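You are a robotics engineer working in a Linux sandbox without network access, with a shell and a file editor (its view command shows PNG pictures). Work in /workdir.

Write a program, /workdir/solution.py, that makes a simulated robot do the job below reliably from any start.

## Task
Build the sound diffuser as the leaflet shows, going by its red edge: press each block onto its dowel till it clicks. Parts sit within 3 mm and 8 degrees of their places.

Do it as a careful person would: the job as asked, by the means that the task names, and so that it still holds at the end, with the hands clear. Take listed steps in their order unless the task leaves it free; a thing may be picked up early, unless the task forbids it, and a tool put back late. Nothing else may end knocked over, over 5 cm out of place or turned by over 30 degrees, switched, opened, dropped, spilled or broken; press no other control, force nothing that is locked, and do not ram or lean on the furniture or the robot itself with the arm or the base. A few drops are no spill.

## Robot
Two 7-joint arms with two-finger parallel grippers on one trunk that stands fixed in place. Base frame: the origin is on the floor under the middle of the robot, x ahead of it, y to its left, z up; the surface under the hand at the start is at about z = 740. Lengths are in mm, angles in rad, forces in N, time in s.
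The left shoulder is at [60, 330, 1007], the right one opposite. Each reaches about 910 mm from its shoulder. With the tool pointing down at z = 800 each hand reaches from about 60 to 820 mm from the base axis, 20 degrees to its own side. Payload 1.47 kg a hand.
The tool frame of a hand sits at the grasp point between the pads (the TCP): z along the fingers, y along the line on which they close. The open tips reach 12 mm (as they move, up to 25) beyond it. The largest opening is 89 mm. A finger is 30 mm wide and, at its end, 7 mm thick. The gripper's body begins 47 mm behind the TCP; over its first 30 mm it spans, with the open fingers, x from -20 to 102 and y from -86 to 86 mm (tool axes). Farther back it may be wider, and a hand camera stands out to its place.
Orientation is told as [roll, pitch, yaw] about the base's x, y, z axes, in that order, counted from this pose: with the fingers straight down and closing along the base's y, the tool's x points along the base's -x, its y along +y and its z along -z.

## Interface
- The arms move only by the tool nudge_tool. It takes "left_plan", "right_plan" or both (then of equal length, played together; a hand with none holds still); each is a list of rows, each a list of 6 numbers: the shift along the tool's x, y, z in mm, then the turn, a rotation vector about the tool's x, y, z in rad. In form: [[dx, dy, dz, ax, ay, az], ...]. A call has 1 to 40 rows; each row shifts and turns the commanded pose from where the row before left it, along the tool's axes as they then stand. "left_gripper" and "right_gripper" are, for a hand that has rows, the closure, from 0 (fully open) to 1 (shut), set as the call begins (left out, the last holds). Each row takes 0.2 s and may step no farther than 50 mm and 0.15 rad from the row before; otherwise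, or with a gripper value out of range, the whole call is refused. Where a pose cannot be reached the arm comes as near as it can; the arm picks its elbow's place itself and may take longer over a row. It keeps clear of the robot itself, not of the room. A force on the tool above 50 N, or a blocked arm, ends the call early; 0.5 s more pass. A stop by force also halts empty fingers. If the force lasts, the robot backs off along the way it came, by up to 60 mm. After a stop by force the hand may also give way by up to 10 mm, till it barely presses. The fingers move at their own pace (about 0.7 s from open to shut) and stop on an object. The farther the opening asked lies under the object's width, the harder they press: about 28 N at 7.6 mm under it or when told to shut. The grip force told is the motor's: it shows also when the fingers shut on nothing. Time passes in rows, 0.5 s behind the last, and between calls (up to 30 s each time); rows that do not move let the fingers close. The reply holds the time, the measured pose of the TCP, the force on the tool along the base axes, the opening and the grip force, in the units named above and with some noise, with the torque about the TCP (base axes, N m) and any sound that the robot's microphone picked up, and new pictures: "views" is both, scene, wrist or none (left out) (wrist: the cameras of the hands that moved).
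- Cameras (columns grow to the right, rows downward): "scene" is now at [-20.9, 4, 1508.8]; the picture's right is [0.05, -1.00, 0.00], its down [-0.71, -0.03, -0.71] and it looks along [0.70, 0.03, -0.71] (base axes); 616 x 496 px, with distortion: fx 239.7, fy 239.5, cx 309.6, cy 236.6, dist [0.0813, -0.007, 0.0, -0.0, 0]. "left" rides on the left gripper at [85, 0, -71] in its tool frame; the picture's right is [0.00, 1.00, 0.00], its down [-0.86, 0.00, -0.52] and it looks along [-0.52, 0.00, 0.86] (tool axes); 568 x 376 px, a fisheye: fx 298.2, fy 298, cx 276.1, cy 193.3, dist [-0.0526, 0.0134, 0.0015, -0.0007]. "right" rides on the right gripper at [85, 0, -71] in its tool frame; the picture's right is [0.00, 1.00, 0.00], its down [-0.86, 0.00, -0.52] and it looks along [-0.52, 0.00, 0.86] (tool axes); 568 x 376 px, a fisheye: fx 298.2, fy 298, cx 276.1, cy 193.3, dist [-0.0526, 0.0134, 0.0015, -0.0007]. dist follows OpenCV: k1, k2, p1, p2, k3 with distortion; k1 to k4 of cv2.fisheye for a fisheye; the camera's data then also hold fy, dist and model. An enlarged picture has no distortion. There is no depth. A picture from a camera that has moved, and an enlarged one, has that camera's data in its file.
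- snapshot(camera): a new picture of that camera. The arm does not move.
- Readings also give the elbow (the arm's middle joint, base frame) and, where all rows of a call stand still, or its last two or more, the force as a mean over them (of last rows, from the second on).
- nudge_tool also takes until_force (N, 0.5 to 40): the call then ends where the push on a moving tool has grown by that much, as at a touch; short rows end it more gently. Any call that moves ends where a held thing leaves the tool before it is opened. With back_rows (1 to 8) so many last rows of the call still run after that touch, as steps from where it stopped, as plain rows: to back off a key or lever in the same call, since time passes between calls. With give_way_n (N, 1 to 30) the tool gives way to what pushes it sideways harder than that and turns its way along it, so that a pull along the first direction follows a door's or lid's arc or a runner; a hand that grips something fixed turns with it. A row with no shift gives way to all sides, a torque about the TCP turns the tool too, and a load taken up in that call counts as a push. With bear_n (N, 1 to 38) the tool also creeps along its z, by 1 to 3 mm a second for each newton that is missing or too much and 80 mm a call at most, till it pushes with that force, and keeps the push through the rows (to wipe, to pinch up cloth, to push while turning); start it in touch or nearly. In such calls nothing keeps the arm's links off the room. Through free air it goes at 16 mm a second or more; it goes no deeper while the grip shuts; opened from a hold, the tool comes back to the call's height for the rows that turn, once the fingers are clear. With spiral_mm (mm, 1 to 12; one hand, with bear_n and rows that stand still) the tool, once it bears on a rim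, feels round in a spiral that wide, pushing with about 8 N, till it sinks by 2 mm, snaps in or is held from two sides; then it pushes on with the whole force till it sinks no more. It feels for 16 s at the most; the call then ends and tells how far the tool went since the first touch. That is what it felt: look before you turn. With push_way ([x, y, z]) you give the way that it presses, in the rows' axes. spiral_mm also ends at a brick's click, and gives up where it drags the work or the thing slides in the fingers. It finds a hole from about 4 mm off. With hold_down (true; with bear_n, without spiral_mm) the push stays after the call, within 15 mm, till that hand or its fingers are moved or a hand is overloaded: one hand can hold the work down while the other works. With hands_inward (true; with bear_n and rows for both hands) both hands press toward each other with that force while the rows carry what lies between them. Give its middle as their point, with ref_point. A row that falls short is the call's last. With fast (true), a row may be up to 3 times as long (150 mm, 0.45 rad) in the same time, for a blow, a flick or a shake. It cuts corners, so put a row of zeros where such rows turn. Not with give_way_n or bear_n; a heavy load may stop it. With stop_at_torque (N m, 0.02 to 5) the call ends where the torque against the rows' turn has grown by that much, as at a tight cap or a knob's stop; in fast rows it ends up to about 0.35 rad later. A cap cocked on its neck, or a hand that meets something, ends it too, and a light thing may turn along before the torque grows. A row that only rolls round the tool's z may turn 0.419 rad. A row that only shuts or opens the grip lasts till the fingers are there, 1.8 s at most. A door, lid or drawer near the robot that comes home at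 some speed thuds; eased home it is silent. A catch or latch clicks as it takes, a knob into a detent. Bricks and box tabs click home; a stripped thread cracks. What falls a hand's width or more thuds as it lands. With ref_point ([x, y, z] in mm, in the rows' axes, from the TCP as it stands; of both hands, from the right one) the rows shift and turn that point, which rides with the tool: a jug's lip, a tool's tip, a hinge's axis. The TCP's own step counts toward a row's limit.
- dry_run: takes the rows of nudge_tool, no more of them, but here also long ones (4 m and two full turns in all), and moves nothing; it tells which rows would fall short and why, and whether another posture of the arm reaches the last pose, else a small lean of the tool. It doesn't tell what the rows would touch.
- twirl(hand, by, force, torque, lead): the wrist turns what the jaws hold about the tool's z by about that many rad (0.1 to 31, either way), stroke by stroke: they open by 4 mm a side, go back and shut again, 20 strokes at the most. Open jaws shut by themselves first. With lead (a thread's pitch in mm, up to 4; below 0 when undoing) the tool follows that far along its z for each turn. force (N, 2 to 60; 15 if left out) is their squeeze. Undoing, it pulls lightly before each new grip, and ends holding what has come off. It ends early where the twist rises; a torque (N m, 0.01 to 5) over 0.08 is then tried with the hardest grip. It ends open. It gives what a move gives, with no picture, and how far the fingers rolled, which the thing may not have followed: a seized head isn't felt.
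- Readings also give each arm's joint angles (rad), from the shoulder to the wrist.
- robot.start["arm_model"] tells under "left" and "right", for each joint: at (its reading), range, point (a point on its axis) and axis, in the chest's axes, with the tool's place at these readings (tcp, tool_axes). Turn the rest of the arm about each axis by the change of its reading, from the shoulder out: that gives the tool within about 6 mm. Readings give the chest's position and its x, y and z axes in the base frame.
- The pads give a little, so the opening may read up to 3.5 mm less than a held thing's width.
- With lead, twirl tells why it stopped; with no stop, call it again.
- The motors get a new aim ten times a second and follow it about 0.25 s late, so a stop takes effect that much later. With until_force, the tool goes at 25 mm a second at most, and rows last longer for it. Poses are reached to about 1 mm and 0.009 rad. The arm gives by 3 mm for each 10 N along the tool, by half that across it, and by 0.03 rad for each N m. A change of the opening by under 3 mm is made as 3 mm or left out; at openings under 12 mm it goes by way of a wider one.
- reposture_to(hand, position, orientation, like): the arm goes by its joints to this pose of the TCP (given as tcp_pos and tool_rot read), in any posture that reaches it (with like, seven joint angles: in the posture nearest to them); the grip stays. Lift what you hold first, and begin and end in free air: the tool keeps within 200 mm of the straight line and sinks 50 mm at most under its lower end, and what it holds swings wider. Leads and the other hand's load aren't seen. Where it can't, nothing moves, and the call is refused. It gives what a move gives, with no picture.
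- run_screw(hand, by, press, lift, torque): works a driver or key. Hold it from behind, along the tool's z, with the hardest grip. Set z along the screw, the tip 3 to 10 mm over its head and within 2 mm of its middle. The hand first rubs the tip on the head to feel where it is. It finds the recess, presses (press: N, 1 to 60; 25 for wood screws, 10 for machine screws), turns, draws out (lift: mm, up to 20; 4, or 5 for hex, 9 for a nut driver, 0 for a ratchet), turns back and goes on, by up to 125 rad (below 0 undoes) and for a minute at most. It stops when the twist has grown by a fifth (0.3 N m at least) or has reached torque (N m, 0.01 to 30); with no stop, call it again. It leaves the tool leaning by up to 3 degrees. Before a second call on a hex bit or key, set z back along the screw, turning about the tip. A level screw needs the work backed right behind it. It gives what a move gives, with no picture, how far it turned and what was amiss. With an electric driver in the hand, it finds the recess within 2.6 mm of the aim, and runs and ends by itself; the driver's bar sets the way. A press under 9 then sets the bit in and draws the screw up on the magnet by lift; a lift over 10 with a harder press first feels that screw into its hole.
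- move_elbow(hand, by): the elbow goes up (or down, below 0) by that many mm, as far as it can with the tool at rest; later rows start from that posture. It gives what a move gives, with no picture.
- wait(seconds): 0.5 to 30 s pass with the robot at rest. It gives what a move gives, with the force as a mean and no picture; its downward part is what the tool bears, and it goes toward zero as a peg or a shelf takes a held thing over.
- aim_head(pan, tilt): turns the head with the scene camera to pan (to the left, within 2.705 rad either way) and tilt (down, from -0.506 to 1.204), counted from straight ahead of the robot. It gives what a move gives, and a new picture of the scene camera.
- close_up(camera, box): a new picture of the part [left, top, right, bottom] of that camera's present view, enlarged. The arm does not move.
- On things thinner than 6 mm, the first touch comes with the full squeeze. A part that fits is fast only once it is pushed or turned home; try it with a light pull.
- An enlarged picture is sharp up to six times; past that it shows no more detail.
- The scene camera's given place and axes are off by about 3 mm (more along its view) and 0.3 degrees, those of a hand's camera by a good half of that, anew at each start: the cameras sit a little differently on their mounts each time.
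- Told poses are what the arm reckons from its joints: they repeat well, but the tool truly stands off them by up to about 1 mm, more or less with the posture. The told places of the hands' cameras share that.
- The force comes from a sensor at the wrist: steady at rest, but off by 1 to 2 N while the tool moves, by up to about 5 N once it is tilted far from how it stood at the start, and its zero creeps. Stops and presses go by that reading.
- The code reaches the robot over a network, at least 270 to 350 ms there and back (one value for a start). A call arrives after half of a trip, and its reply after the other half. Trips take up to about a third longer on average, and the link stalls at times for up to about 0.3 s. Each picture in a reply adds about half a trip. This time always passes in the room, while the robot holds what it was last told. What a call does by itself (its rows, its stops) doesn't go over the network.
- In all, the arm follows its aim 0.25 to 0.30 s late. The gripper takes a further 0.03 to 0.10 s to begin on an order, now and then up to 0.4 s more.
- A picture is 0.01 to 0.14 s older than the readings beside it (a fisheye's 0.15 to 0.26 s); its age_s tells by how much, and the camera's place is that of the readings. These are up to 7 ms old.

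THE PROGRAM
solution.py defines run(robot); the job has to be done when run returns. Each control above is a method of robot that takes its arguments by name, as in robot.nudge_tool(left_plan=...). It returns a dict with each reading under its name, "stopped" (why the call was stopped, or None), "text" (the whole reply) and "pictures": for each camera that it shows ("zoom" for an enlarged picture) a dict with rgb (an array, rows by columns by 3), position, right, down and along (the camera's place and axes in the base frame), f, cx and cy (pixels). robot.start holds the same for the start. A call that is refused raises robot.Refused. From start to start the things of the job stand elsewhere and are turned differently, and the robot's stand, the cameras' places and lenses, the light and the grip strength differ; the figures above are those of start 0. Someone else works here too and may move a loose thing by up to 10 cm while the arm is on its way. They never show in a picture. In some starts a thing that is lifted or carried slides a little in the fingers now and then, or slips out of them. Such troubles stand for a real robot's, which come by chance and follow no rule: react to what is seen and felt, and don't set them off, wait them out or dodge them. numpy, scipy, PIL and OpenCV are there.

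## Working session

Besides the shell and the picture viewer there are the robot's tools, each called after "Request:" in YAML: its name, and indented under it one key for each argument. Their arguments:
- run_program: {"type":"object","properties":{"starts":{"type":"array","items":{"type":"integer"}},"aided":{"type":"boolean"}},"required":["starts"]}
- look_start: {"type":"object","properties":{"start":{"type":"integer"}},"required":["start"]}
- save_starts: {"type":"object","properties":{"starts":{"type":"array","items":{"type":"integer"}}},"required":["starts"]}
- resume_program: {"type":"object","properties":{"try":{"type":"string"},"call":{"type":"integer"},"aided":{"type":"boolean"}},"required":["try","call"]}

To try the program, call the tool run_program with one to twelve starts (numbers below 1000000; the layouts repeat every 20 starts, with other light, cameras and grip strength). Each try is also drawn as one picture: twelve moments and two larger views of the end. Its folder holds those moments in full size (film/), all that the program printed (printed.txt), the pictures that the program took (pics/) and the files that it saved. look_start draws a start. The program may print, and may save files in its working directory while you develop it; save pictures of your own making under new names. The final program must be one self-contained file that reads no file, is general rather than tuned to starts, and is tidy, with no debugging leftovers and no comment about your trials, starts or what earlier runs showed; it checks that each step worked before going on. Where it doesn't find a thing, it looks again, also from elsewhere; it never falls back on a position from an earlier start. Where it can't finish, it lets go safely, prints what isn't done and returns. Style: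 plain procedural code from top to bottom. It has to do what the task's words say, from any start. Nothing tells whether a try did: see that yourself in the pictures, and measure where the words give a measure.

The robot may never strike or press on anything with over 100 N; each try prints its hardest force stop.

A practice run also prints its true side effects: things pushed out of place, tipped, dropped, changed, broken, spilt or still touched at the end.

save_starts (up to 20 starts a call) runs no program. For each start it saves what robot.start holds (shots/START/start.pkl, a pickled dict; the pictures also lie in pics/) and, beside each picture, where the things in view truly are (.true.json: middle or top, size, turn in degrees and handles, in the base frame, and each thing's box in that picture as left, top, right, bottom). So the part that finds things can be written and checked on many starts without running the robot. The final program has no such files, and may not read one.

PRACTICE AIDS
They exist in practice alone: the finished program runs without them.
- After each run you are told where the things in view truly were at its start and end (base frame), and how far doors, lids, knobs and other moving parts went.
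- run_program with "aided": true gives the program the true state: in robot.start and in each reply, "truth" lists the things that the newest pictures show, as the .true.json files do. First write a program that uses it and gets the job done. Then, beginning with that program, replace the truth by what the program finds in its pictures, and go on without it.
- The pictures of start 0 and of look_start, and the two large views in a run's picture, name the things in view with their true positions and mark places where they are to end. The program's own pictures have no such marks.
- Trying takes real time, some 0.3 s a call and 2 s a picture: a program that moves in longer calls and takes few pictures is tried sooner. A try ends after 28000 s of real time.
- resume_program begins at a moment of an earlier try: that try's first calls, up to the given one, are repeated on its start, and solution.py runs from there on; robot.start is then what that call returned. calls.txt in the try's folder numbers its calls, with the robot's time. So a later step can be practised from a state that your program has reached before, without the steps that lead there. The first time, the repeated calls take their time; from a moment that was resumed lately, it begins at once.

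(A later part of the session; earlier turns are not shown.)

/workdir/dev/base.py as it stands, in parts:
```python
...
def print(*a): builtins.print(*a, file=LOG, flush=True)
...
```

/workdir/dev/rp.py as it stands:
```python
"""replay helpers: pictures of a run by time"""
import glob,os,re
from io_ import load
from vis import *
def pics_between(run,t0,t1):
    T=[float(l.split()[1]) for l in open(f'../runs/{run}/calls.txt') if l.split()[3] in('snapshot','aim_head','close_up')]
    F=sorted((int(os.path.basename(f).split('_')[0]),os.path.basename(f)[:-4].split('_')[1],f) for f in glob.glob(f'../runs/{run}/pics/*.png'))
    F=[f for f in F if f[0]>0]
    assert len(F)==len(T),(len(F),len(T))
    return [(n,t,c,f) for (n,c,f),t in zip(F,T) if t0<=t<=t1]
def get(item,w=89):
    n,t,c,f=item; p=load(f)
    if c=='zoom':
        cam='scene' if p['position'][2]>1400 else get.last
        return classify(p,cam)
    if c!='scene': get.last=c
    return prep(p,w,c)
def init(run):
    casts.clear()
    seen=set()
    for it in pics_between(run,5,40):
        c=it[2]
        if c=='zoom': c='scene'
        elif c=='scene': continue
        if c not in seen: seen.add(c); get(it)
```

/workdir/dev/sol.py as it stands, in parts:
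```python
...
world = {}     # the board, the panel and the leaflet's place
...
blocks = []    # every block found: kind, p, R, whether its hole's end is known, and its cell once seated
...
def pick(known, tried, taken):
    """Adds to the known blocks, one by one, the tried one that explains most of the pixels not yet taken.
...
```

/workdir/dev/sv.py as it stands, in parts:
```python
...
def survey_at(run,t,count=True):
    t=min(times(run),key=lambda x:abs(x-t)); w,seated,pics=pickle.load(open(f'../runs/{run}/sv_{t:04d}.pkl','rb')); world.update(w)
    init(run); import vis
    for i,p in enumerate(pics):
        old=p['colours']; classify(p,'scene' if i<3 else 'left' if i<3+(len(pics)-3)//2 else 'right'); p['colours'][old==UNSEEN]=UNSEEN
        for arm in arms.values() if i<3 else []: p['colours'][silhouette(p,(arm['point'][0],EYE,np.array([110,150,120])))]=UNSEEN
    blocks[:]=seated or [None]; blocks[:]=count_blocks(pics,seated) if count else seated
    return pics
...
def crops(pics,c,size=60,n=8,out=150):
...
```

View /workdir/runs/019_start53/film.png

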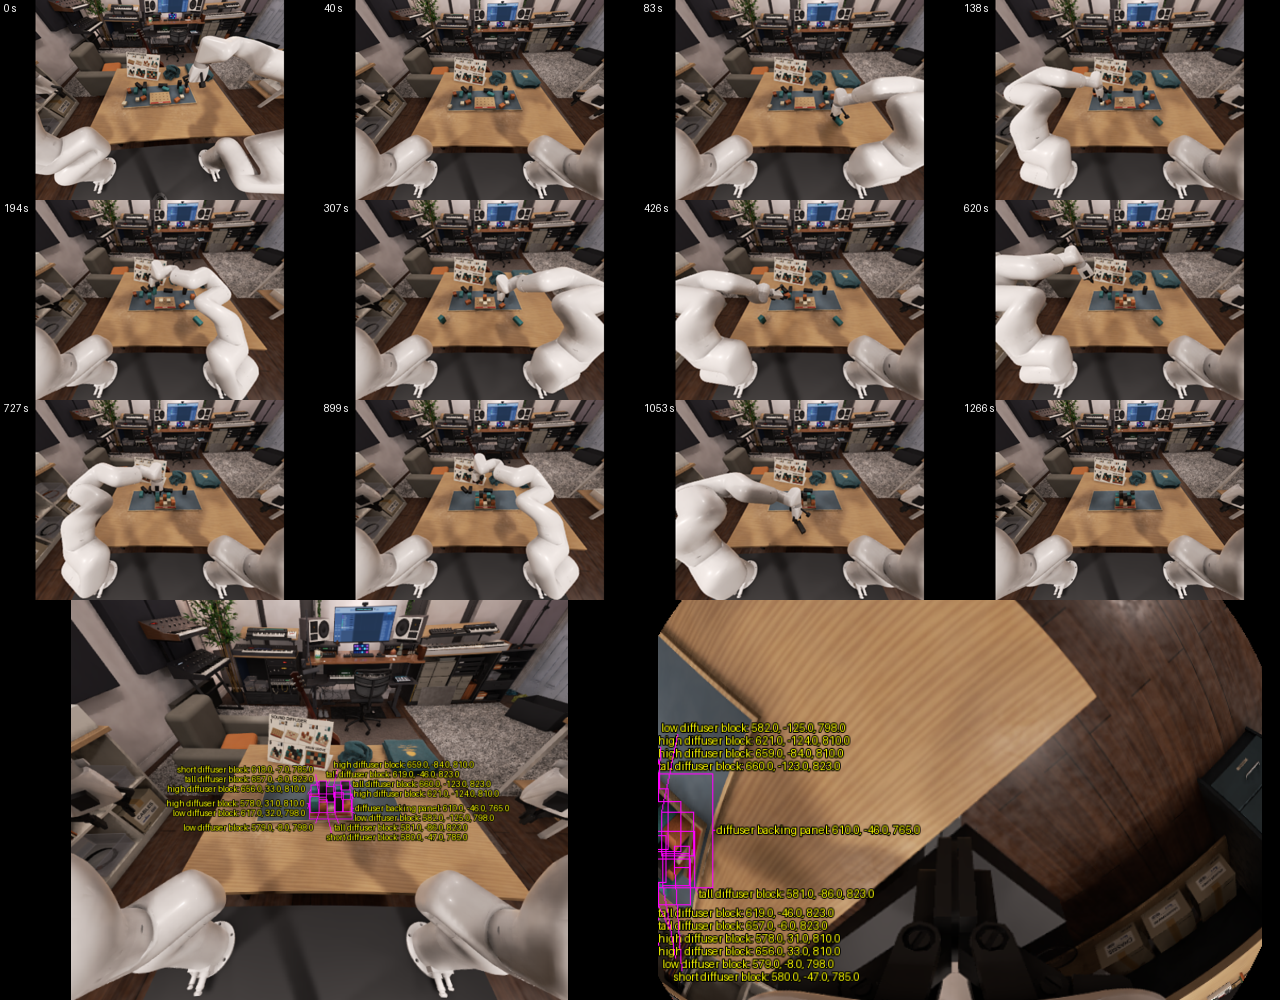

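Request:
run_program:
  starts: [40,64,35,36,59,42,46,49,52,18]

```text
start 40: the program ran to its end; ended at 3260 s after 1714 calls; force stops 0; side effects: none; picture: runs/020_start40/film.png
truly, at the start (base frame, mm): diffuser backing panel middle [616.0, -50.0, 765.0], turned -90.0 degrees; tall diffuser block middle [815.0, 156.0, 771.0], turned -71.0 degrees; tall diffuser block middle [796.0, -227.0, 771.0], turned 73.0 degrees; tall diffuser block middle [759.0, 182.0, 804.0], turned -90.0 degrees; tall diffuser block middle [790.0, -301.0, 771.0], turned -81.0 degrees; high diffuser block middle [705.0, 111.0, 771.0], turned 31.0 degrees; high diffuser block middle [729.0, -214.0, 771.0], turned -94.0 degrees; high diffuser block middle [731.0, 241.0, 771.0], turned -70.0 degrees; high diffuser block middle [674.0, -308.0, 771.0], turned 109.0 degrees; low diffuser block middle [651.0, -379.0, 771.0], turned 176.0 degrees; low diffuser block middle [739.0, 319.0, 771.0], turned 70.0 degrees; low diffuser block middle [575.0, 117.0, 771.0], turned 36.0 degrees; low diffuser block middle [610.0, -224.0, 771.0], turned -148.0 degrees; short diffuser block middle [592.0, 224.0, 767.0], turned 80.0 degrees; short diffuser block middle [575.0, -285.0, 767.0], turned 170.0 degrees; short diffuser block middle [626.0, 286.0, 767.0], turned -178.0 degrees
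truly, at the end (base frame, mm): diffuser backing panel middle [621.0, -40.0, 765.0], turned -85.0 degrees; tall diffuser block middle [630.0, -40.0, 823.0], turned 95.0 degrees; tall diffuser block middle [913.0, -181.0, 767.0], turned -98.0 degrees; tall diffuser block middle [666.0, 2.0, 823.0], turned -86.0 degrees; tall diffuser block middle [675.0, -114.0, 823.0], turned -85.0 degrees; high diffuser block middle [636.0, -117.0, 810.0], turned 4.0 degrees; high diffuser block middle [585.0, 35.0, 810.0], turned 94.0 degrees; high diffuser block middle [672.0, -76.0, 810.0], turned 5.0 degrees; high diffuser block middle [663.0, 41.0, 810.0], turned -85.0 degrees; low diffuser block middle [624.0, 38.0, 798.0], turned 93.0 degrees; low diffuser block middle [597.0, -121.0, 798.0], turned 5.0 degrees; low diffuser block middle [669.0, -37.0, 798.0], turned -85.0 degrees; low diffuser block middle [588.0, -4.0, 798.0], turned 5.0 degrees; short diffuser block middle [591.0, -43.0, 785.0], turned 95.0 degrees; short diffuser block middle [627.0, -1.0, 785.0], turned 94.0 degrees; short diffuser block middle [633.0, -79.0, 785.0], turned -86.0 degrees
Looking again: a block slipped out of the fingers
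Looking again: a block slipped out of the fingers
Looking again: a block slipped out of the fingers
Looking again: a block slipped out of the fingers
Looking again: the right hand was stopped: stopped in row 3 (right hand): the held thing left the tool; the commanded pose is now the measured one
Looking again: the block is not seen in the fingers
Looking again: a block slipped out of the fingers
Looking again: the left hand was stopped: stopped in row 3 (left hand): the held thing left the tool; the commanded pose is now the measured one
Looking again: a tall block is not to be found
Looking again: a tall block is not to be found
Looking again: a tall block is not to be found
Looking again: a tall block is not to be found
Looking again: a tall block is not to be found
Looking again: a tall block is not to be found
Looking again: a tall block is not to be found
Looking again: a tall block is not to be found
Looking again: a tall block is not to be found
Looking again: a tall block is not to be found
Not done: blocks still off their dowels: 1 tall

start 64: the program ran to its end; ended at 1413 s after 767 calls; force stops 0; side effects: none; picture: runs/020_start64/film.png
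truly, at the start (base frame, mm): diffuser backing panel middle [616.0, -50.0, 765.0], turned -90.0 degrees; tall diffuser block middle [759.0, 110.0, 804.0], turned -90.0 degrees; tall diffuser block middle [759.0, -210.0, 804.0], turned -90.0 degrees; tall diffuser block middle [772.0, 197.0, 771.0], turned -72.0 degrees; tall diffuser block middle [791.0, -275.0, 771.0], turned -98.0 degrees; high diffuser block middle [682.0, 127.0, 771.0], turned -171.0 degrees; high diffuser block middle [734.0, -132.0, 771.0], turned -91.0 degrees; high diffuser block middle [684.0, 182.0, 792.0], turned -90.0 degrees; high diffuser block middle [684.0, -227.0, 771.0], turned -159.0 degrees; low diffuser block middle [742.0, -379.0, 771.0], turned 160.0 degrees; low diffuser block middle [677.0, 304.0, 771.0], turned 160.0 degrees; low diffuser block middle [572.0, 120.0, 771.0], turned 88.0 degrees; low diffuser block middle [609.0, -210.0, 779.0], turned -90.0 degrees; short diffuser block middle [563.0, 185.0, 767.0], turned 162.0 degrees; short diffuser block middle [603.0, -268.0, 767.0], turned 112.0 degrees; short diffuser block middle [533.0, 283.0, 767.0], turned -154.0 degrees
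truly, at the end (base frame, mm): diffuser backing panel middle [618.0, -50.0, 765.0], turned -90.0 degrees; tall diffuser block middle [666.0, -11.0, 823.0], turned -90.0 degrees; tall diffuser block middle [666.0, -128.0, 823.0], turned -90.0 degrees; tall diffuser block middle [627.0, -50.0, 823.0], turned 90.0 degrees; tall diffuser block middle [588.0, -89.0, 823.0], turned -90.0 degrees; high diffuser block middle [627.0, -128.0, 810.0], turned 179.0 degrees; high diffuser block middle [588.0, 28.0, 810.0], turned -90.0 degrees; high diffuser block middle [666.0, 28.0, 810.0], turned -90.0 degrees; high diffuser block middle [666.0, -89.0, 810.0], turned -90.0 degrees; low diffuser block middle [627.0, 28.0, 798.0], turned 0.0 degrees; low diffuser block middle [588.0, -128.0, 798.0], turned 0.0 degrees; low diffuser block middle [588.0, -11.0, 798.0], turned 89.0 degrees; low diffuser block middle [666.0, -50.0, 798.0], turned -90.0 degrees; short diffuser block middle [588.0, -50.0, 785.0], turned 90.0 degrees; short diffuser block middle [627.0, -89.0, 785.0], turned 179.0 degrees; short diffuser block middle [627.0, -11.0, 785.0], turned 180.0 degrees
Looking again: the right hand was stopped: stopped in row 3 (right hand): the held thing left the tool; the commanded pose is now the measured one
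Looking again: a block slipped out of the fingers
All 15 blocks have clicked onto their dowels.

start 35: the program ran to its end; ended at 1502 s after 836 calls; force stops 0; side effects: none; picture: runs/020_start35/film.png
truly, at the start (base frame, mm): diffuser backing panel middle [613.0, -67.0, 765.0], turned -92.0 degrees; tall diffuser block middle [759.0, 110.0, 804.0], turned -90.0 degrees; tall diffuser block middle [754.0, -153.0, 771.0], turned -148.0 degrees; tall diffuser block middle [797.0, 215.0, 771.0], turned -70.0 degrees; tall diffuser block middle [759.0, -282.0, 804.0], turned -90.0 degrees; high diffuser block middle [684.0, 110.0, 792.0], turned -90.0 degrees; high diffuser block middle [684.0, -210.0, 792.0], turned -90.0 degrees; high diffuser block middle [699.0, 186.0, 771.0], turned -144.0 degrees; high diffuser block middle [684.0, -282.0, 792.0], turned -90.0 degrees; low diffuser block middle [737.0, -371.0, 771.0], turned -31.0 degrees; low diffuser block middle [686.0, 294.0, 771.0], turned -136.0 degrees; low diffuser block middle [624.0, 116.0, 771.0], turned 178.0 degrees; low diffuser block middle [564.0, -226.0, 771.0], turned -96.0 degrees; short diffuser block middle [621.0, 174.0, 767.0], turned 111.0 degrees; short diffuser block middle [596.0, -291.0, 767.0], turned 50.0 degrees; short diffuser block middle [557.0, 272.0, 767.0], turned 10.0 degrees
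truly, at the end (base frame, mm): diffuser backing panel middle [615.0, -65.0, 765.0], turned -92.0 degrees; tall diffuser block middle [623.0, -66.0, 823.0], turned -92.0 degrees; tall diffuser block middle [660.0, -145.0, 823.0], turned -92.0 degrees; tall diffuser block middle [583.0, -104.0, 823.0], turned 88.0 degrees; tall diffuser block middle [663.0, -28.0, 823.0], turned -92.0 degrees; high diffuser block middle [664.0, 11.0, 810.0], turned -2.0 degrees; high diffuser block middle [621.0, -144.0, 810.0], turned -92.0 degrees; high diffuser block middle [661.0, -106.0, 810.0], turned -92.0 degrees; high diffuser block middle [586.0, 13.0, 810.0], turned -92.0 degrees; low diffuser block middle [582.0, -143.0, 798.0], turned -92.0 degrees; low diffuser block middle [662.0, -67.0, 798.0], turned 88.0 degrees; low diffuser block middle [585.0, -26.0, 798.0], turned -1.0 degrees; low diffuser block middle [625.0, 12.0, 798.0], turned -3.0 degrees; short diffuser block middle [584.0, -65.0, 785.0], turned 178.0 degrees; short diffuser block middle [622.0, -105.0, 785.0], turned 88.0 degrees; short diffuser block middle [624.0, -27.0, 785.0], turned -2.0 degrees
Looking again: the block is not seen in the fingers
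Looking again: a block slipped out of the fingers
All 15 blocks have clicked onto their dowels.

start 36: the program ran to its end; ended at 1212 s after 686 calls; force stops 0; side effects: none; picture: runs/020_start36/film.png
truly, at the start (base frame, mm): diffuser backing panel middle [604.0, 81.0, 765.0], turned -93.0 degrees; tall diffuser block middle [800.0, 215.0, 771.0], turned -6.0 degrees; tall diffuser block middle [771.0, -34.0, 771.0], turned 96.0 degrees; tall diffuser block middle [769.0, 328.0, 771.0], turned 155.0 degrees; tall diffuser block middle [744.0, -113.0, 771.0], turned -76.0 degrees; high diffuser block middle [679.0, 238.0, 792.0], turned -93.0 degrees; high diffuser block middle [664.0, -82.0, 792.0], turned -93.0 degrees; high diffuser block middle [667.0, 308.0, 771.0], turned -1.0 degrees; high diffuser block middle [674.0, -157.0, 771.0], turned -154.0 degrees; low diffuser block middle [639.0, -270.0, 771.0], turned -46.0 degrees; low diffuser block middle [655.0, 383.0, 771.0], turned 140.0 degrees; low diffuser block middle [589.0, 230.0, 771.0], turned -164.0 degrees; low diffuser block middle [593.0, -67.0, 771.0], turned -145.0 degrees; short diffuser block middle [607.0, 313.0, 767.0], turned -93.0 degrees; short diffuser block middle [578.0, -211.0, 767.0], turned -120.0 degrees; short diffuser block middle [593.0, 376.0, 767.0], turned 86.0 degrees
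truly, at the end (base frame, mm): diffuser backing panel middle [604.0, 81.0, 765.0], turned -93.0 degrees; tall diffuser block middle [654.0, 117.0, 823.0], turned 87.0 degrees; tall diffuser block middle [613.0, 80.0, 823.0], turned -4.0 degrees; tall diffuser block middle [647.0, 0.0, 823.0], turned 86.0 degrees; tall diffuser block middle [571.0, 44.0, 823.0], turned -93.0 degrees; high diffuser block middle [649.0, 39.0, 810.0], turned -93.0 degrees; high diffuser block middle [608.0, 2.0, 810.0], turned -93.0 degrees; high diffuser block middle [656.0, 156.0, 810.0], turned 87.0 degrees; high diffuser block middle [578.0, 160.0, 810.0], turned -3.0 degrees; low diffuser block middle [576.0, 121.0, 798.0], turned -93.0 degrees; low diffuser block middle [569.0, 5.0, 798.0], turned 87.0 degrees; low diffuser block middle [651.0, 78.0, 798.0], turned 86.0 degrees; low diffuser block middle [617.0, 158.0, 798.0], turned 87.0 degrees; short diffuser block middle [573.0, 83.0, 786.0], turned -92.0 degrees; short diffuser block middle [610.0, 41.0, 785.0], turned -94.0 degrees; short diffuser block middle [615.0, 119.0, 785.0], turned 87.0 degrees
All 15 blocks have clicked onto their dowels.

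start 59: the program ran to its end; ended at 1500 s after 837 calls; force stops 0; side effects: none; picture: runs/020_start59/film.png
truly, at the start (base frame, mm): diffuser backing panel middle [614.0, -47.0, 765.0], turned -90.0 degrees; tall diffuser block middle [766.0, 138.0, 771.0], turned -5.0 degrees; tall diffuser block middle [766.0, -101.0, 771.0], turned 77.0 degrees; tall diffuser block middle [821.0, 224.0, 771.0], turned -20.0 degrees; tall diffuser block middle [755.0, -280.0, 804.0], turned -90.0 degrees; high diffuser block middle [681.0, 124.0, 771.0], turned 78.0 degrees; high diffuser block middle [680.0, -207.0, 792.0], turned -90.0 degrees; high diffuser block middle [684.0, 185.0, 792.0], turned -90.0 degrees; high diffuser block middle [669.0, -288.0, 771.0], turned 26.0 degrees; low diffuser block middle [707.0, -356.0, 771.0], turned 40.0 degrees; low diffuser block middle [739.0, 263.0, 771.0], turned 125.0 degrees; low diffuser block middle [617.0, 130.0, 771.0], turned 105.0 degrees; low diffuser block middle [616.0, -191.0, 771.0], turned 162.0 degrees; short diffuser block middle [566.0, 198.0, 767.0], turned 93.0 degrees; short diffuser block middle [605.0, -279.0, 767.0], turned -90.0 degrees; short diffuser block middle [600.0, 273.0, 767.0], turned -32.0 degrees
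truly, at the end (base frame, mm): diffuser backing panel middle [615.0, -46.0, 765.0], turned -90.0 degrees; tall diffuser block middle [663.0, -124.0, 823.0], turned 0.0 degrees; tall diffuser block middle [585.0, -85.0, 823.0], turned -91.0 degrees; tall diffuser block middle [624.0, -46.0, 823.0], turned 90.0 degrees; tall diffuser block middle [663.0, -7.0, 823.0], turned 0.0 degrees; high diffuser block middle [624.0, -124.0, 810.0], turned 180.0 degrees; high diffuser block middle [663.0, 32.0, 810.0], turned -90.0 degrees; high diffuser block middle [663.0, -85.0, 810.0], turned 0.0 degrees; high diffuser block middle [585.0, 32.0, 810.0], turned -90.0 degrees; low diffuser block middle [624.0, 32.0, 798.0], turned 0.0 degrees; low diffuser block middle [585.0, -124.0, 798.0], turned -90.0 degrees; low diffuser block middle [585.0, -7.0, 798.0], turned 90.0 degrees; short diffuser block middle [624.0, -7.0, 785.0], turned -90.0 degrees; short diffuser block middle [585.0, -46.0, 785.0], turned 0.0 degrees
Looking again: a high block is not where it was
All 15 blocks have clicked onto their dowels.

start 42: the program ran to its end; ended at 1352 s after 756 calls; force stops 0; side effects: none; picture: runs/020_start42/film.png
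truly, at the start (base frame, mm): diffuser backing panel middle [616.0, -100.0, 765.0], turned -90.0 degrees; tall diffuser block middle [820.0, 18.0, 771.0], turned 11.0 degrees; tall diffuser block middle [790.0, -265.0, 771.0], turned 81.0 degrees; tall diffuser block middle [782.0, 112.0, 771.0], turned -92.0 degrees; tall diffuser block middle [779.0, -351.0, 771.0], turned -73.0 degrees; high diffuser block middle [703.0, 68.0, 771.0], turned -69.0 degrees; high diffuser block middle [703.0, -271.0, 771.0], turned -90.0 degrees; high diffuser block middle [684.0, 132.0, 792.0], turned -90.0 degrees; high diffuser block middle [684.0, -332.0, 792.0], turned -90.0 degrees; low diffuser block middle [678.0, -449.0, 771.0], turned 156.0 degrees; low diffuser block middle [684.0, 204.0, 779.0], turned -90.0 degrees; low diffuser block middle [609.0, 60.0, 779.0], turned -90.0 degrees; low diffuser block middle [609.0, -260.0, 779.0], turned -90.0 degrees; short diffuser block middle [589.0, 123.0, 767.0], turned 81.0 degrees; short diffuser block middle [597.0, -384.0, 767.0], turned -99.0 degrees; short diffuser block middle [631.0, 264.0, 767.0], turned -131.0 degrees
truly, at the end (base frame, mm): diffuser backing panel middle [617.0, -100.0, 765.0], turned -90.0 degrees; tall diffuser block middle [586.0, -139.0, 823.0], turned -90.0 degrees; tall diffuser block middle [665.0, -61.0, 823.0], turned -90.0 degrees; tall diffuser block middle [626.0, -100.0, 823.0], turned 90.0 degrees; tall diffuser block middle [664.0, -178.0, 823.0], turned -89.0 degrees; high diffuser block middle [625.0, -178.0, 810.0], turned 0.0 degrees; high diffuser block middle [664.0, -139.0, 810.0], turned 90.0 degrees; high diffuser block middle [587.0, -22.0, 810.0], turned -90.0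 degrees; high diffuser block middle [665.0, -22.0, 810.0], turned -90.0 degrees; low diffuser block middle [586.0, -178.0, 798.0], turned 0.0 degrees; low diffuser block middle [587.0, -61.0, 798.0], turned 0.0 degrees; low diffuser block middle [626.0, -22.0, 798.0], turned -90.0 degrees; low diffuser block middle [665.0, -100.0, 798.0], turned -90.0 degrees; short diffuser block middle [587.0, -100.0, 785.0], turned 180.0 degrees; short diffuser block middle [626.0, -61.0, 785.0], turned -90.0 degrees
Looking again: the fingers did not close on a block
Looking again: a block slipped out of the fingers
All 15 blocks have clicked onto their dowels.

start 46: the program ran to its end; ended at 1174 s after 642 calls; force stops 0; side effects: none; picture: runs/020_start46/film.png
truly, at the start (base frame, mm): diffuser backing panel middle [596.0, 2.0, 765.0], turned -25.0 degrees; tall diffuser block middle [762.0, 167.0, 804.0], turned -90.0 degrees; tall diffuser block middle [792.0, -152.0, 771.0], turned -94.0 degrees; tall diffuser block middle [789.0, 275.0, 771.0], turned -92.0 degrees; tall diffuser block middle [759.0, -225.0, 804.0], turned -90.0 degrees; high diffuser block middle [655.0, 173.0, 771.0], turned 178.0 degrees; high diffuser block middle [674.0, -171.0, 771.0], turned -6.0 degrees; high diffuser block middle [688.0, 239.0, 792.0], turned -90.0 degrees; high diffuser block middle [684.0, -225.0, 792.0], turned -90.0 degrees; low diffuser block middle [624.0, -314.0, 771.0], turned 83.0 degrees; low diffuser block middle [718.0, 326.0, 771.0], turned -176.0 degrees; low diffuser block middle [566.0, 175.0, 771.0], turned -158.0 degrees; low diffuser block middle [609.0, -152.0, 779.0], turned -90.0 degrees; short diffuser block middle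 [577.0, 294.0, 767.0], turned 70.0 degrees; short diffuser block middle [581.0, -244.0, 767.0], turned 16.0 degrees; short diffuser block middle [592.0, 368.0, 767.0], turned -78.0 degrees
truly, at the end (base frame, mm): diffuser backing panel middle [596.0, 2.0, 765.0], turned -26.0 degrees; tall diffuser block middle [600.0, 10.0, 823.0], turned -116.0 degrees; tall diffuser block middle [582.0, 62.0, 823.0], turned 64.0 degrees; tall diffuser block middle [618.0, -42.0, 823.0], turned 64.0 degrees; tall diffuser block middle [687.0, 10.0, 823.0], turned -26.0 degrees; high diffuser block middle [513.0, 9.0, 810.0], turned 64.0 degrees; high diffuser block middle [547.0, 79.0, 810.0], turned -26.0 degrees; high diffuser block middle [652.0, 28.0, 810.0], turned -116.0 degrees; high diffuser block middle [670.0, -25.0, 810.0], turned -26.0 degrees; low diffuser block middle [548.0, -8.0, 798.0], turned -27.0 degrees; low diffuser block middle [530.0, 44.0, 798.0], turned 64.0 degrees; low diffuser block middle [617.0, 45.0, 798.0], turned -27.0 degrees; low diffuser block middle [653.0, -60.0, 798.0], turned -26.0 degrees; short diffuser block middle [583.0, -25.0, 785.0], turned 64.0 degrees; short diffuser block middle [565.0, 27.0, 785.0], turned -26.0 degrees; short diffuser block middle [635.0, -7.0, 785.0], turned -116.0 degrees
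Looking again: the fingers did not close on a block
All 15 blocks have clicked onto their dowels.

start 49: the program ran to its end; ended at 1471 s after 785 calls; force stops 0; side effects: none; picture: runs/020_start49/film.png
truly, at the start (base frame, mm): diffuser backing panel middle [647.0, -88.0, 765.0], turned -91.0 degrees; tall diffuser block middle [824.0, 116.0, 771.0], turned -43.0 degrees; tall diffuser block middle [777.0, -223.0, 771.0], turned 55.0 degrees; tall diffuser block middle [823.0, 184.0, 771.0], turned 82.0 degrees; tall diffuser block middle [786.0, -323.0, 804.0], turned -91.0 degrees; high diffuser block middle [724.0, 85.0, 771.0], turned -18.0 degrees; high diffuser block middle [712.0, -249.0, 792.0], turned -91.0 degrees; high diffuser block middle [718.0, 143.0, 792.0], turned -91.0 degrees; high diffuser block middle [711.0, -321.0, 792.0], turned -91.0 degrees; low diffuser block middle [759.0, -388.0, 771.0], turned -125.0 degrees; low diffuser block middle [732.0, 268.0, 771.0], turned 163.0 degrees; low diffuser block middle [626.0, 83.0, 771.0], turned -6.0 degrees; low diffuser block middle [637.0, -248.0, 779.0], turned -91.0 degrees; short diffuser block middle [650.0, 156.0, 767.0], turned -42.0 degrees; short diffuser block middle [636.0, -320.0, 767.0], turned -91.0 degrees; short diffuser block middle [587.0, 255.0, 767.0], turned -114.0 degrees
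truly, at the end (base frame, mm): diffuser backing panel middle [649.0, -89.0, 765.0], turned -91.0 degrees; tall diffuser block middle [618.0, -127.0, 823.0], turned -1.0 degrees; tall diffuser block middle [657.0, -89.0, 823.0], turned -91.0 degrees; tall diffuser block middle [695.0, -168.0, 823.0], turned -1.0 degrees; tall diffuser block middle [697.0, -51.0, 823.0], turned -91.0 degrees; high diffuser block middle [656.0, -167.0, 810.0], turned 0.0 degrees; high diffuser block middle [698.0, -12.0, 810.0], turned -91.0 degrees; high diffuser block middle [620.0, -10.0, 810.0], turned -91.0 degrees; high diffuser block middle [696.0, -129.0, 810.0], turned -92.0 degrees; low diffuser block middle [659.0, -11.0, 798.0], turned -91.0 degrees; low diffuser block middle [619.0, -49.0, 798.0], turned -91.0 degrees; low diffuser block middle [617.0, -166.0, 798.0], turned -91.0 degrees; short diffuser block middle [658.0, -50.0, 785.0], turned -2.0 degrees; short diffuser block middle [657.0, -128.0, 785.0], turned -91.0 degrees; short diffuser block middle [618.0, -88.0, 785.0], turned -91.0 degrees
Looking again: a short block is not where it was
Looking again: the block is not seen in the fingers
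Looking again: the block is not seen in the fingers
All 15 blocks have clicked onto their dowels.

start 52: the program ran to its end; ended at 1873 s after 1059 calls; force stops 0; side effects: none; picture: runs/020_start52/film.png
truly, at the start (base frame, mm): diffuser backing panel middle [618.0, 1.0, 765.0], turned -6.0 degrees; tall diffuser block middle [758.0, 148.0, 771.0], turned 176.0 degrees; tall diffuser block middle [778.0, -219.0, 771.0], turned 147.0 degrees; tall diffuser block middle [749.0, 227.0, 771.0], turned 88.0 degrees; tall diffuser block middle [759.0, -271.0, 804.0], turned -91.0 degrees; high diffuser block middle [678.0, 128.0, 771.0], turned 80.0 degrees; high diffuser block middle [685.0, -199.0, 792.0], turned -91.0 degrees; high diffuser block middle [689.0, 193.0, 792.0], turned -91.0 degrees; high diffuser block middle [684.0, -271.0, 792.0], turned -91.0 degrees; low diffuser block middle [695.0, -367.0, 771.0], turned -31.0 degrees; low diffuser block middle [683.0, 318.0, 771.0], turned 141.0 degrees; low diffuser block middle [607.0, 132.0, 771.0], turned 164.0 degrees; low diffuser block middle [576.0, -219.0, 771.0], turned -89.0 degrees; short diffuser block middle [604.0, 196.0, 767.0], turned -98.0 degrees; short diffuser block middle [618.0, -311.0, 767.0], turned 24.0 degrees; short diffuser block middle [585.0, 260.0, 767.0], turned -125.0 degrees
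truly, at the end (base frame, mm): diffuser backing panel middle [617.0, -2.0, 765.0], turned -5.0 degrees; tall diffuser block middle [582.0, 48.0, 823.0], turned 85.0 degrees; tall diffuser block middle [618.0, 6.0, 823.0], turned -95.0 degrees; tall diffuser block middle [699.0, 38.0, 823.0], turned 85.0 degrees; tall diffuser block middle [653.0, -36.0, 823.0], turned -95.0 degrees; high diffuser block middle [544.0, 52.0, 810.0], turned 85.0 degrees; high diffuser block middle [695.0, -1.0, 810.0], turned 175.0 degrees; high diffuser block middle [536.0, -26.0, 810.0], turned -96.0 degrees; high diffuser block middle [660.0, 41.0, 810.0], turned -96.0 degrees; low diffuser block middle [575.0, -29.0, 798.0], turned -96.0 degrees; low diffuser block middle [621.0, 45.0, 798.0], turned -6.0 degrees; low diffuser block middle [692.0, -40.0, 798.0], turned -95.0 degrees; low diffuser block middle [540.0, 13.0, 798.0], turned 175.0 degrees; short diffuser block middle [579.0, 10.0, 785.0], turned -95.0 degrees; short diffuser block middle [656.0, 2.0, 785.0], turned -6.0 degrees; short diffuser block middle [614.0, -33.0, 785.0], turned -95.0 degrees
Looking again: a block slipped out of the fingers
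Looking again: a block slipped out of the fingers
Looking again: a high block is not where it was
Looking again: a block slipped out of the fingers
Looking again: a block slipped out of the fingers
All 15 blocks have clicked onto their dowels.

start 18: the program ran to its end; ended at 1134 s after 652 calls; force stops 0; side effects: none; picture: runs/020_start18/film.png
truly, at the start (base frame, mm): diffuser backing panel middle [586.0, -40.0, 765.0], turned 174.0 degrees; tall diffuser block middle [810.0, 74.0, 771.0], turned -47.0 degrees; tall diffuser block middle [760.0, -131.0, 771.0], turned -5.0 degrees; tall diffuser block middle [789.0, 238.0, 771.0], turned 61.0 degrees; tall diffuser block middle [760.0, -255.0, 804.0], turned -88.0 degrees; high diffuser block middle [673.0, 134.0, 792.0], turned -88.0 degrees; high diffuser block middle [683.0, -186.0, 792.0], turned -88.0 degrees; high diffuser block middle [671.0, 206.0, 792.0], turned -88.0 degrees; high diffuser block middle [685.0, -258.0, 792.0], turned -88.0 degrees; low diffuser block middle [664.0, -365.0, 771.0], turned 153.0 degrees; low diffuser block middle [670.0, 266.0, 771.0], turned -15.0 degrees; low diffuser block middle [562.0, 96.0, 771.0], turned 124.0 degrees; low diffuser block middle [587.0, -206.0, 771.0], turned -115.0 degrees; short diffuser block middle [574.0, 179.0, 767.0], turned 125.0 degrees; short diffuser block middle [614.0, -274.0, 767.0], turned -103.0 degrees; short diffuser block middle [576.0, 261.0, 767.0], turned -82.0 degrees
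truly, at the end (base frame, mm): diffuser backing panel middle [587.0, -39.0, 765.0], turned 174.0 degrees; tall diffuser block middle [505.0, -79.0, 823.0], turned 84.0 degrees; tall diffuser block middle [586.0, -48.0, 823.0], turned -96.0 degrees; tall diffuser block middle [552.0, -5.0, 823.0], turned 84.0 degrees; tall diffuser block middle [621.0, -90.0, 823.0], turned -96.0 degrees; high diffuser block middle [660.0, -94.0, 810.0], turned -95.0 degrees; high diffuser block middle [509.0, -40.0, 810.0], turned -96.0 degrees; high diffuser block middle [668.0, -17.0, 810.0], turned -96.0 degrees; high diffuser block middle [544.0, -83.0, 810.0], turned -96.0 degrees; low diffuser block middle [629.0, -13.0, 798.0], turned -6.0 degrees; low diffuser block middle [513.0, -1.0, 798.0], turned 84.0 degrees; low diffuser block middle [583.0, -86.0, 798.0], turned -96.0 degrees; low diffuser block middle [664.0, -55.0, 798.0], turned -96.0 degrees; short diffuser block middle [548.0, -44.0, 785.0], turned -96.0 degrees; short diffuser block middle [625.0, -52.0, 785.0], turned -95.0 degrees
Looking again: a low block is not where it was
All 15 blocks have clicked onto their dowels.
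```

```bash
cd /workdir/dev
cp -r parts parts_020; python - <<'E'
import glob,re
for f in sorted(glob.glob('../runs/020_*/log.txt')):
    L=open(f).read().split('\n'); mv=None; since=[]
    for i,l in enumerate(L):
        if 'MOVE' in l: mv=l; since=[]
        elif 'TROUBLE' in l and 'not to be found' not in l:
            m=re.search(r'MOVE (\d) (\[.*?\]) (\[.*?\]) +(known)? *(dowel|stand|lay) +(aside)? *(\w+) \S+ tilt (\d+) lean (\S+) end (\d+) room (\S+)',mv).groups()
            print(f[17:19],l.split()[0],'k'+m[0],re.sub(' +',' ',m[1]),m[4],m[6][0],'t%s l%s e%s r%s'%m[7:],'|',''.join(since),'|',l.split('TROUBLE ')[1][-32:] if 'left the tool' not in l else 'LEFT TOOL')
        else:
            w=l.split()[1:2]
            if w: since.append(dict(travel='T',refresh='r',hole='h',grip='g',panel='p',lowered='L',pushed='P',FELT='F',refused='!').get(w[0],''))
E
```

```text
18 269 k1 [562 98 771] lay r t0 l0 e0 r9.0 | Tr | a low block is not where it was
35 325 k1 [415 0 768] dowel l t0 l0 e0 r9.0 | Trh | block is not seen in the fingers
35 583 k1 [415 0 759] stand r t50 l0 e40 r5.9 | TrgT | block slipped out of the fingers
40 211 k1 [574 114 771] stand l t20 l0 e70 r6.8 | TrgT | block slipped out of the fingers
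40 493 k1 [ 651 -380 771] stand r t50 l0 e40 r5.9 | TTrgTg | block slipped out of the fingers
40 879 k1 [415 0 768] dowel l t0 l0 e0 r9.0 | TrhgT | block slipped out of the fingers
40 1086 k2 [ 675 -310 771] stand r t40 l0 e50 r7.0 | TrgT | block slipped out of the fingers
40 1372 k2 [415 0 780] dowel r t0 l0 e0 r9.0 | TTrh | LEFT TOOL
40 1584 k2 [ 729 -216 771] stand r t10 l0 e80 r2.5 | TrgT | block is not seen in the fingers
40 1987 k3 [ 796 -225 771] stand r t30 l0 e60 r9.0 | TrgT | block slipped out of the fingers
40 2292 k3 [355 0 759] stand l t20 l0 e70 r6.8 | Tr | LEFT TOOL
42 61 k0 [ 599 -384 767] dowel r t0 l0 e0 r9.0 | Trrrh | fingers did not close on a block
42 946 k3 [415 110 759] stand r t20 l0 e70 r6.8 | TrgT | block slipped out of the fingers
46 249 k1 [568 172 771] stand r t20 l0 e70 r6.8 | Tr | fingers did not close on a block
49 98 k0 [589 255 767] dowel l t0 l0 e0 r9.0 | Trrr |  short block is not where it was
49 242 k1 [ 634 -247 780] dowel r t0 l0 e0 r9.0 | Trh | block is not seen in the fingers
49 1243 k3 [822 113 771] lay l t20 l0 e0 r6.8 | TTr | block is not seen in the fingers
52 462 k1 [ 576 -219 771] stand r t30 l0 e60 r7.6 | TrgT | block slipped out of the fingers
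52 696 k1 [ 417 -110 759] stand l t20 l0 e70 r6.8 | TrgT | block slipped out of the fingers
52 1043 k2 [ 421 -111 759] stand l t20 l0 e70 r6.8 | Tr | a high block is not where it was
52 1166 k2 [357 -57 759] stand l t20 l0 e70 r6.8 | TrgT | block slipped out of the fingers
52 1456 k3 [ 415 -111 759] stand r t20 l0 e70 r6.8 | TrgT | block slipped out of the fingers
59 706 k2 [662 -86 810] dowel r t0 l0 e0 r7.5 | TTr | a high block is not where it was
64 264 k1 [ 740 -378 771] stand r t50 l0 e40 r5.9 | Tr | LEFT TOOL
64 672 k2 [ 689 -227 771] stand r t50 l0 e40 r5.9 | TTrgT | block slipped out of the fingers
```

```bash
cd /workdir/dev; python - <<'E'
import glob,re,numpy as np
for f in sorted(glob.glob('../runs/020_*/log.txt')):
    L=open(f).read().split('\n'); known=[]
    for i,l in enumerate(L):
        if 'survey' in l: known+=[(int(k),np.array([x,y],float)) for k,x,y in re.findall(r'(\d):(-?\d+),(-?\d+),',l)]
        if 'MOVE' in l: mv=l; tr=''
        if 'travel' in l: tr=l
        if 'TROUBLE' in l and re.search('slipped|left the tool|not seen',l):
            k=int(mv.split()[2]); sv=next(m for m in L[i:] if 'survey' in m)
            new=[m for m in re.findall(r'(\d):(-?\d+),(-?\d+),(\d+\*?)',sv) if int(m[0])==k and not any(kk==k and np.linalg.norm(p-np.array(m[1:3],float))<6 for kk,p in known)]
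            print(f[17:19],l.split()[0],'k',k,re.sub(' +',' ',re.search(r'\[.*?\]',mv)[0]),'| last travel',re.sub(' +',' ',tr.split('travel')[1])[:44],'dt',int(l.split()[0])-int(tr.split()[0]),'| ->',[','.join(m[1:]) for m in new])
E
awk '$1>=1985 && $1<=2015' ../runs/020_start40/log.txt | cut -c1-140; awk '$2>=1972 && $2<=1990' ../runs/020_start40/calls.txt | cut -c1-190
```

```text
35 325 k 1 [415 0 768] | last travel  left [415.2 0.1 859.1] stops 1 room 29.0 dt 15 | -> ['467,-42,758']
35 583 k 1 [415 0 759] | last travel  right [425. 6.9 859. ] stops 1 room 28.2 dt 2 | -> ['413,-14,758']
40 211 k 1 [574 114 771] | last travel  left [422.8 10.6 846.7] stops 1 room 26.7 dt 9 | -> ['342,106,759']
40 493 k 1 [ 651 -380 771] | last travel  right [425.1 5.4 861.3] stops 3 room 22.5 dt 14 | -> ['402,-24,767']
40 879 k 1 [415 0 768] | last travel  left [ 587.4 -128.6 889.7] stops 1 room 28. dt 3 | -> ['423,-10,767']
40 1086 k 2 [ 675 -310 771] | last travel  right [415.2 13.1 878.4] stops 2 room 31.3 dt 8 | -> ['438,88,759']
40 1372 k 2 [415 0 780] | last travel  right [414.6 0.2 884.1] stops 1 room 40.0 dt 15 | -> ['416,0,779']
40 1584 k 2 [ 729 -216 771] | last travel  right [415.4 -12. 854.2] stops 3 room 23.9 dt 17 | -> ['430,62,759']
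40 1987 k 3 [ 796 -225 771] | last travel  right [427.9 -7.4 900.4] stops 3 room 18.0 dt 3 | -> []
40 2292 k 3 [355 0 759] | last travel  left [392.4 21.2 832.2] stops 2 room 25.2 dt 14 | -> ['355,0,759']
42 946 k 3 [415 110 759] | last travel  right [416.3 -12.6 895.3] stops 1 room 39.6 dt 9 | -> ['418,-92,758']
49 242 k 1 [ 634 -247 780] | last travel  right [ 634.4 -246.6 871.1] stops 1 room 26 dt 13 | -> ['582,-255,770']
49 1243 k 3 [822 113 771] | last travel  left [803.6 128. 844.2] stops 1 room 28.1 dt 14 | -> ['377,0,758']
52 462 k 1 [ 576 -219 771] | last travel  right [432.1 -6.4 850.9] stops 2 room 34.5 dt 3 | -> ['662,-118,770']
52 696 k 1 [ 417 -110 759] | last travel  left [422.9 10.1 845.7] stops 1 room 35.1 dt 4 | -> ['332,-121,758']
52 1166 k 2 [357 -57 759] | last travel  left [415.2 12.4 843.7] stops 3 room 30.9 dt 2 | -> ['389,-138,758']
52 1456 k 3 [ 415 -111 759] | last travel  right [423.4 -13.1 909.9] stops 2 room 25.0 dt 9 | -> ['327,11,758']
64 264 k 1 [ 740 -378 771] | last travel  right [ 709.8 -367.8 843.3] stops 3 room 20 dt 18 | -> []
64 672 k 2 [ 689 -227 771] | last travel  right [422.3 4.4 884.6] stops 3 room 15.0 dt 10 | -> ['307,-28,759']
1987      reply: stopped (right hand): the held thing left the tool; the commanded pose is now the measured one ['heard: thud', 'stops so fa
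1987 TROUBLE a block slipped out of the fingers
1988      reply: None ['stops so far: 1']
1990      reply: None ['stops so far: 1']
1990    travel right [ 330. -600. 1050.] stops 1 room 40.0
1992      reply: None ['stops so far: 1']
1994      reply: None ['stops so far: 1']
1994    travel left [627.8  86.  993.5] stops 1 room 40.0
1996      reply: None ['stops so far: 1']
1998      reply: None ['stops so far: 1']
1998    travel left [620.2 238.  993.1] stops 1 room 40.0
2001      reply: None ['stops so far: 1']
2001    travel left [ 330.  600. 1050.] stops 1 room 40.0
2003      reply: None ['stops so far: 1']
2006      reply: None ['stops so far: 1']
2006    travel right [ 627.8 -190.   993.5] stops 1 room 40.0
2008      reply: None ['stops so far: 1']
2010      reply: None ['stops so far: 1']
2010    travel right [ 620.2 -342.   993.1] stops 1 room 40.0
2013      reply: None ['stops so far: 1']
2013    travel right [ 330. -600. 1050.] stops 1 room 40.0
1023 1973.5 s reposture_to
1024 1975.4 s reposture_to
1025 1976.8 s nudge_tool
1026 1977.2 s snapshot
1027 1980.8 s nudge_tool
1028 1982.8 s nudge_tool
1029 1984.5 s nudge_tool
1030 1984.8 s snapshot
1031 1986.7 s reposture_to
1032 1988.2 s nudge_tool
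1033 1989.5 s nudge_tool
```

```bash
cd /workdir/dev; cat > t1.py <<'E'
from sv import *
pics=survey_at('020_start40',2500,False); print(len(pics),world['board'][0],world['leaflet'][0])
blocks[:]=[b for b in blocks if b]
cv2.imwrite('m.png',np.hstack(crops(pics,np.array([900,-181,767.]),110,4,240)))
E
rm -f m.png; python t1.py
```

```text
7 [675. -51. 746.] [1010.6  163.5  853.7]
```

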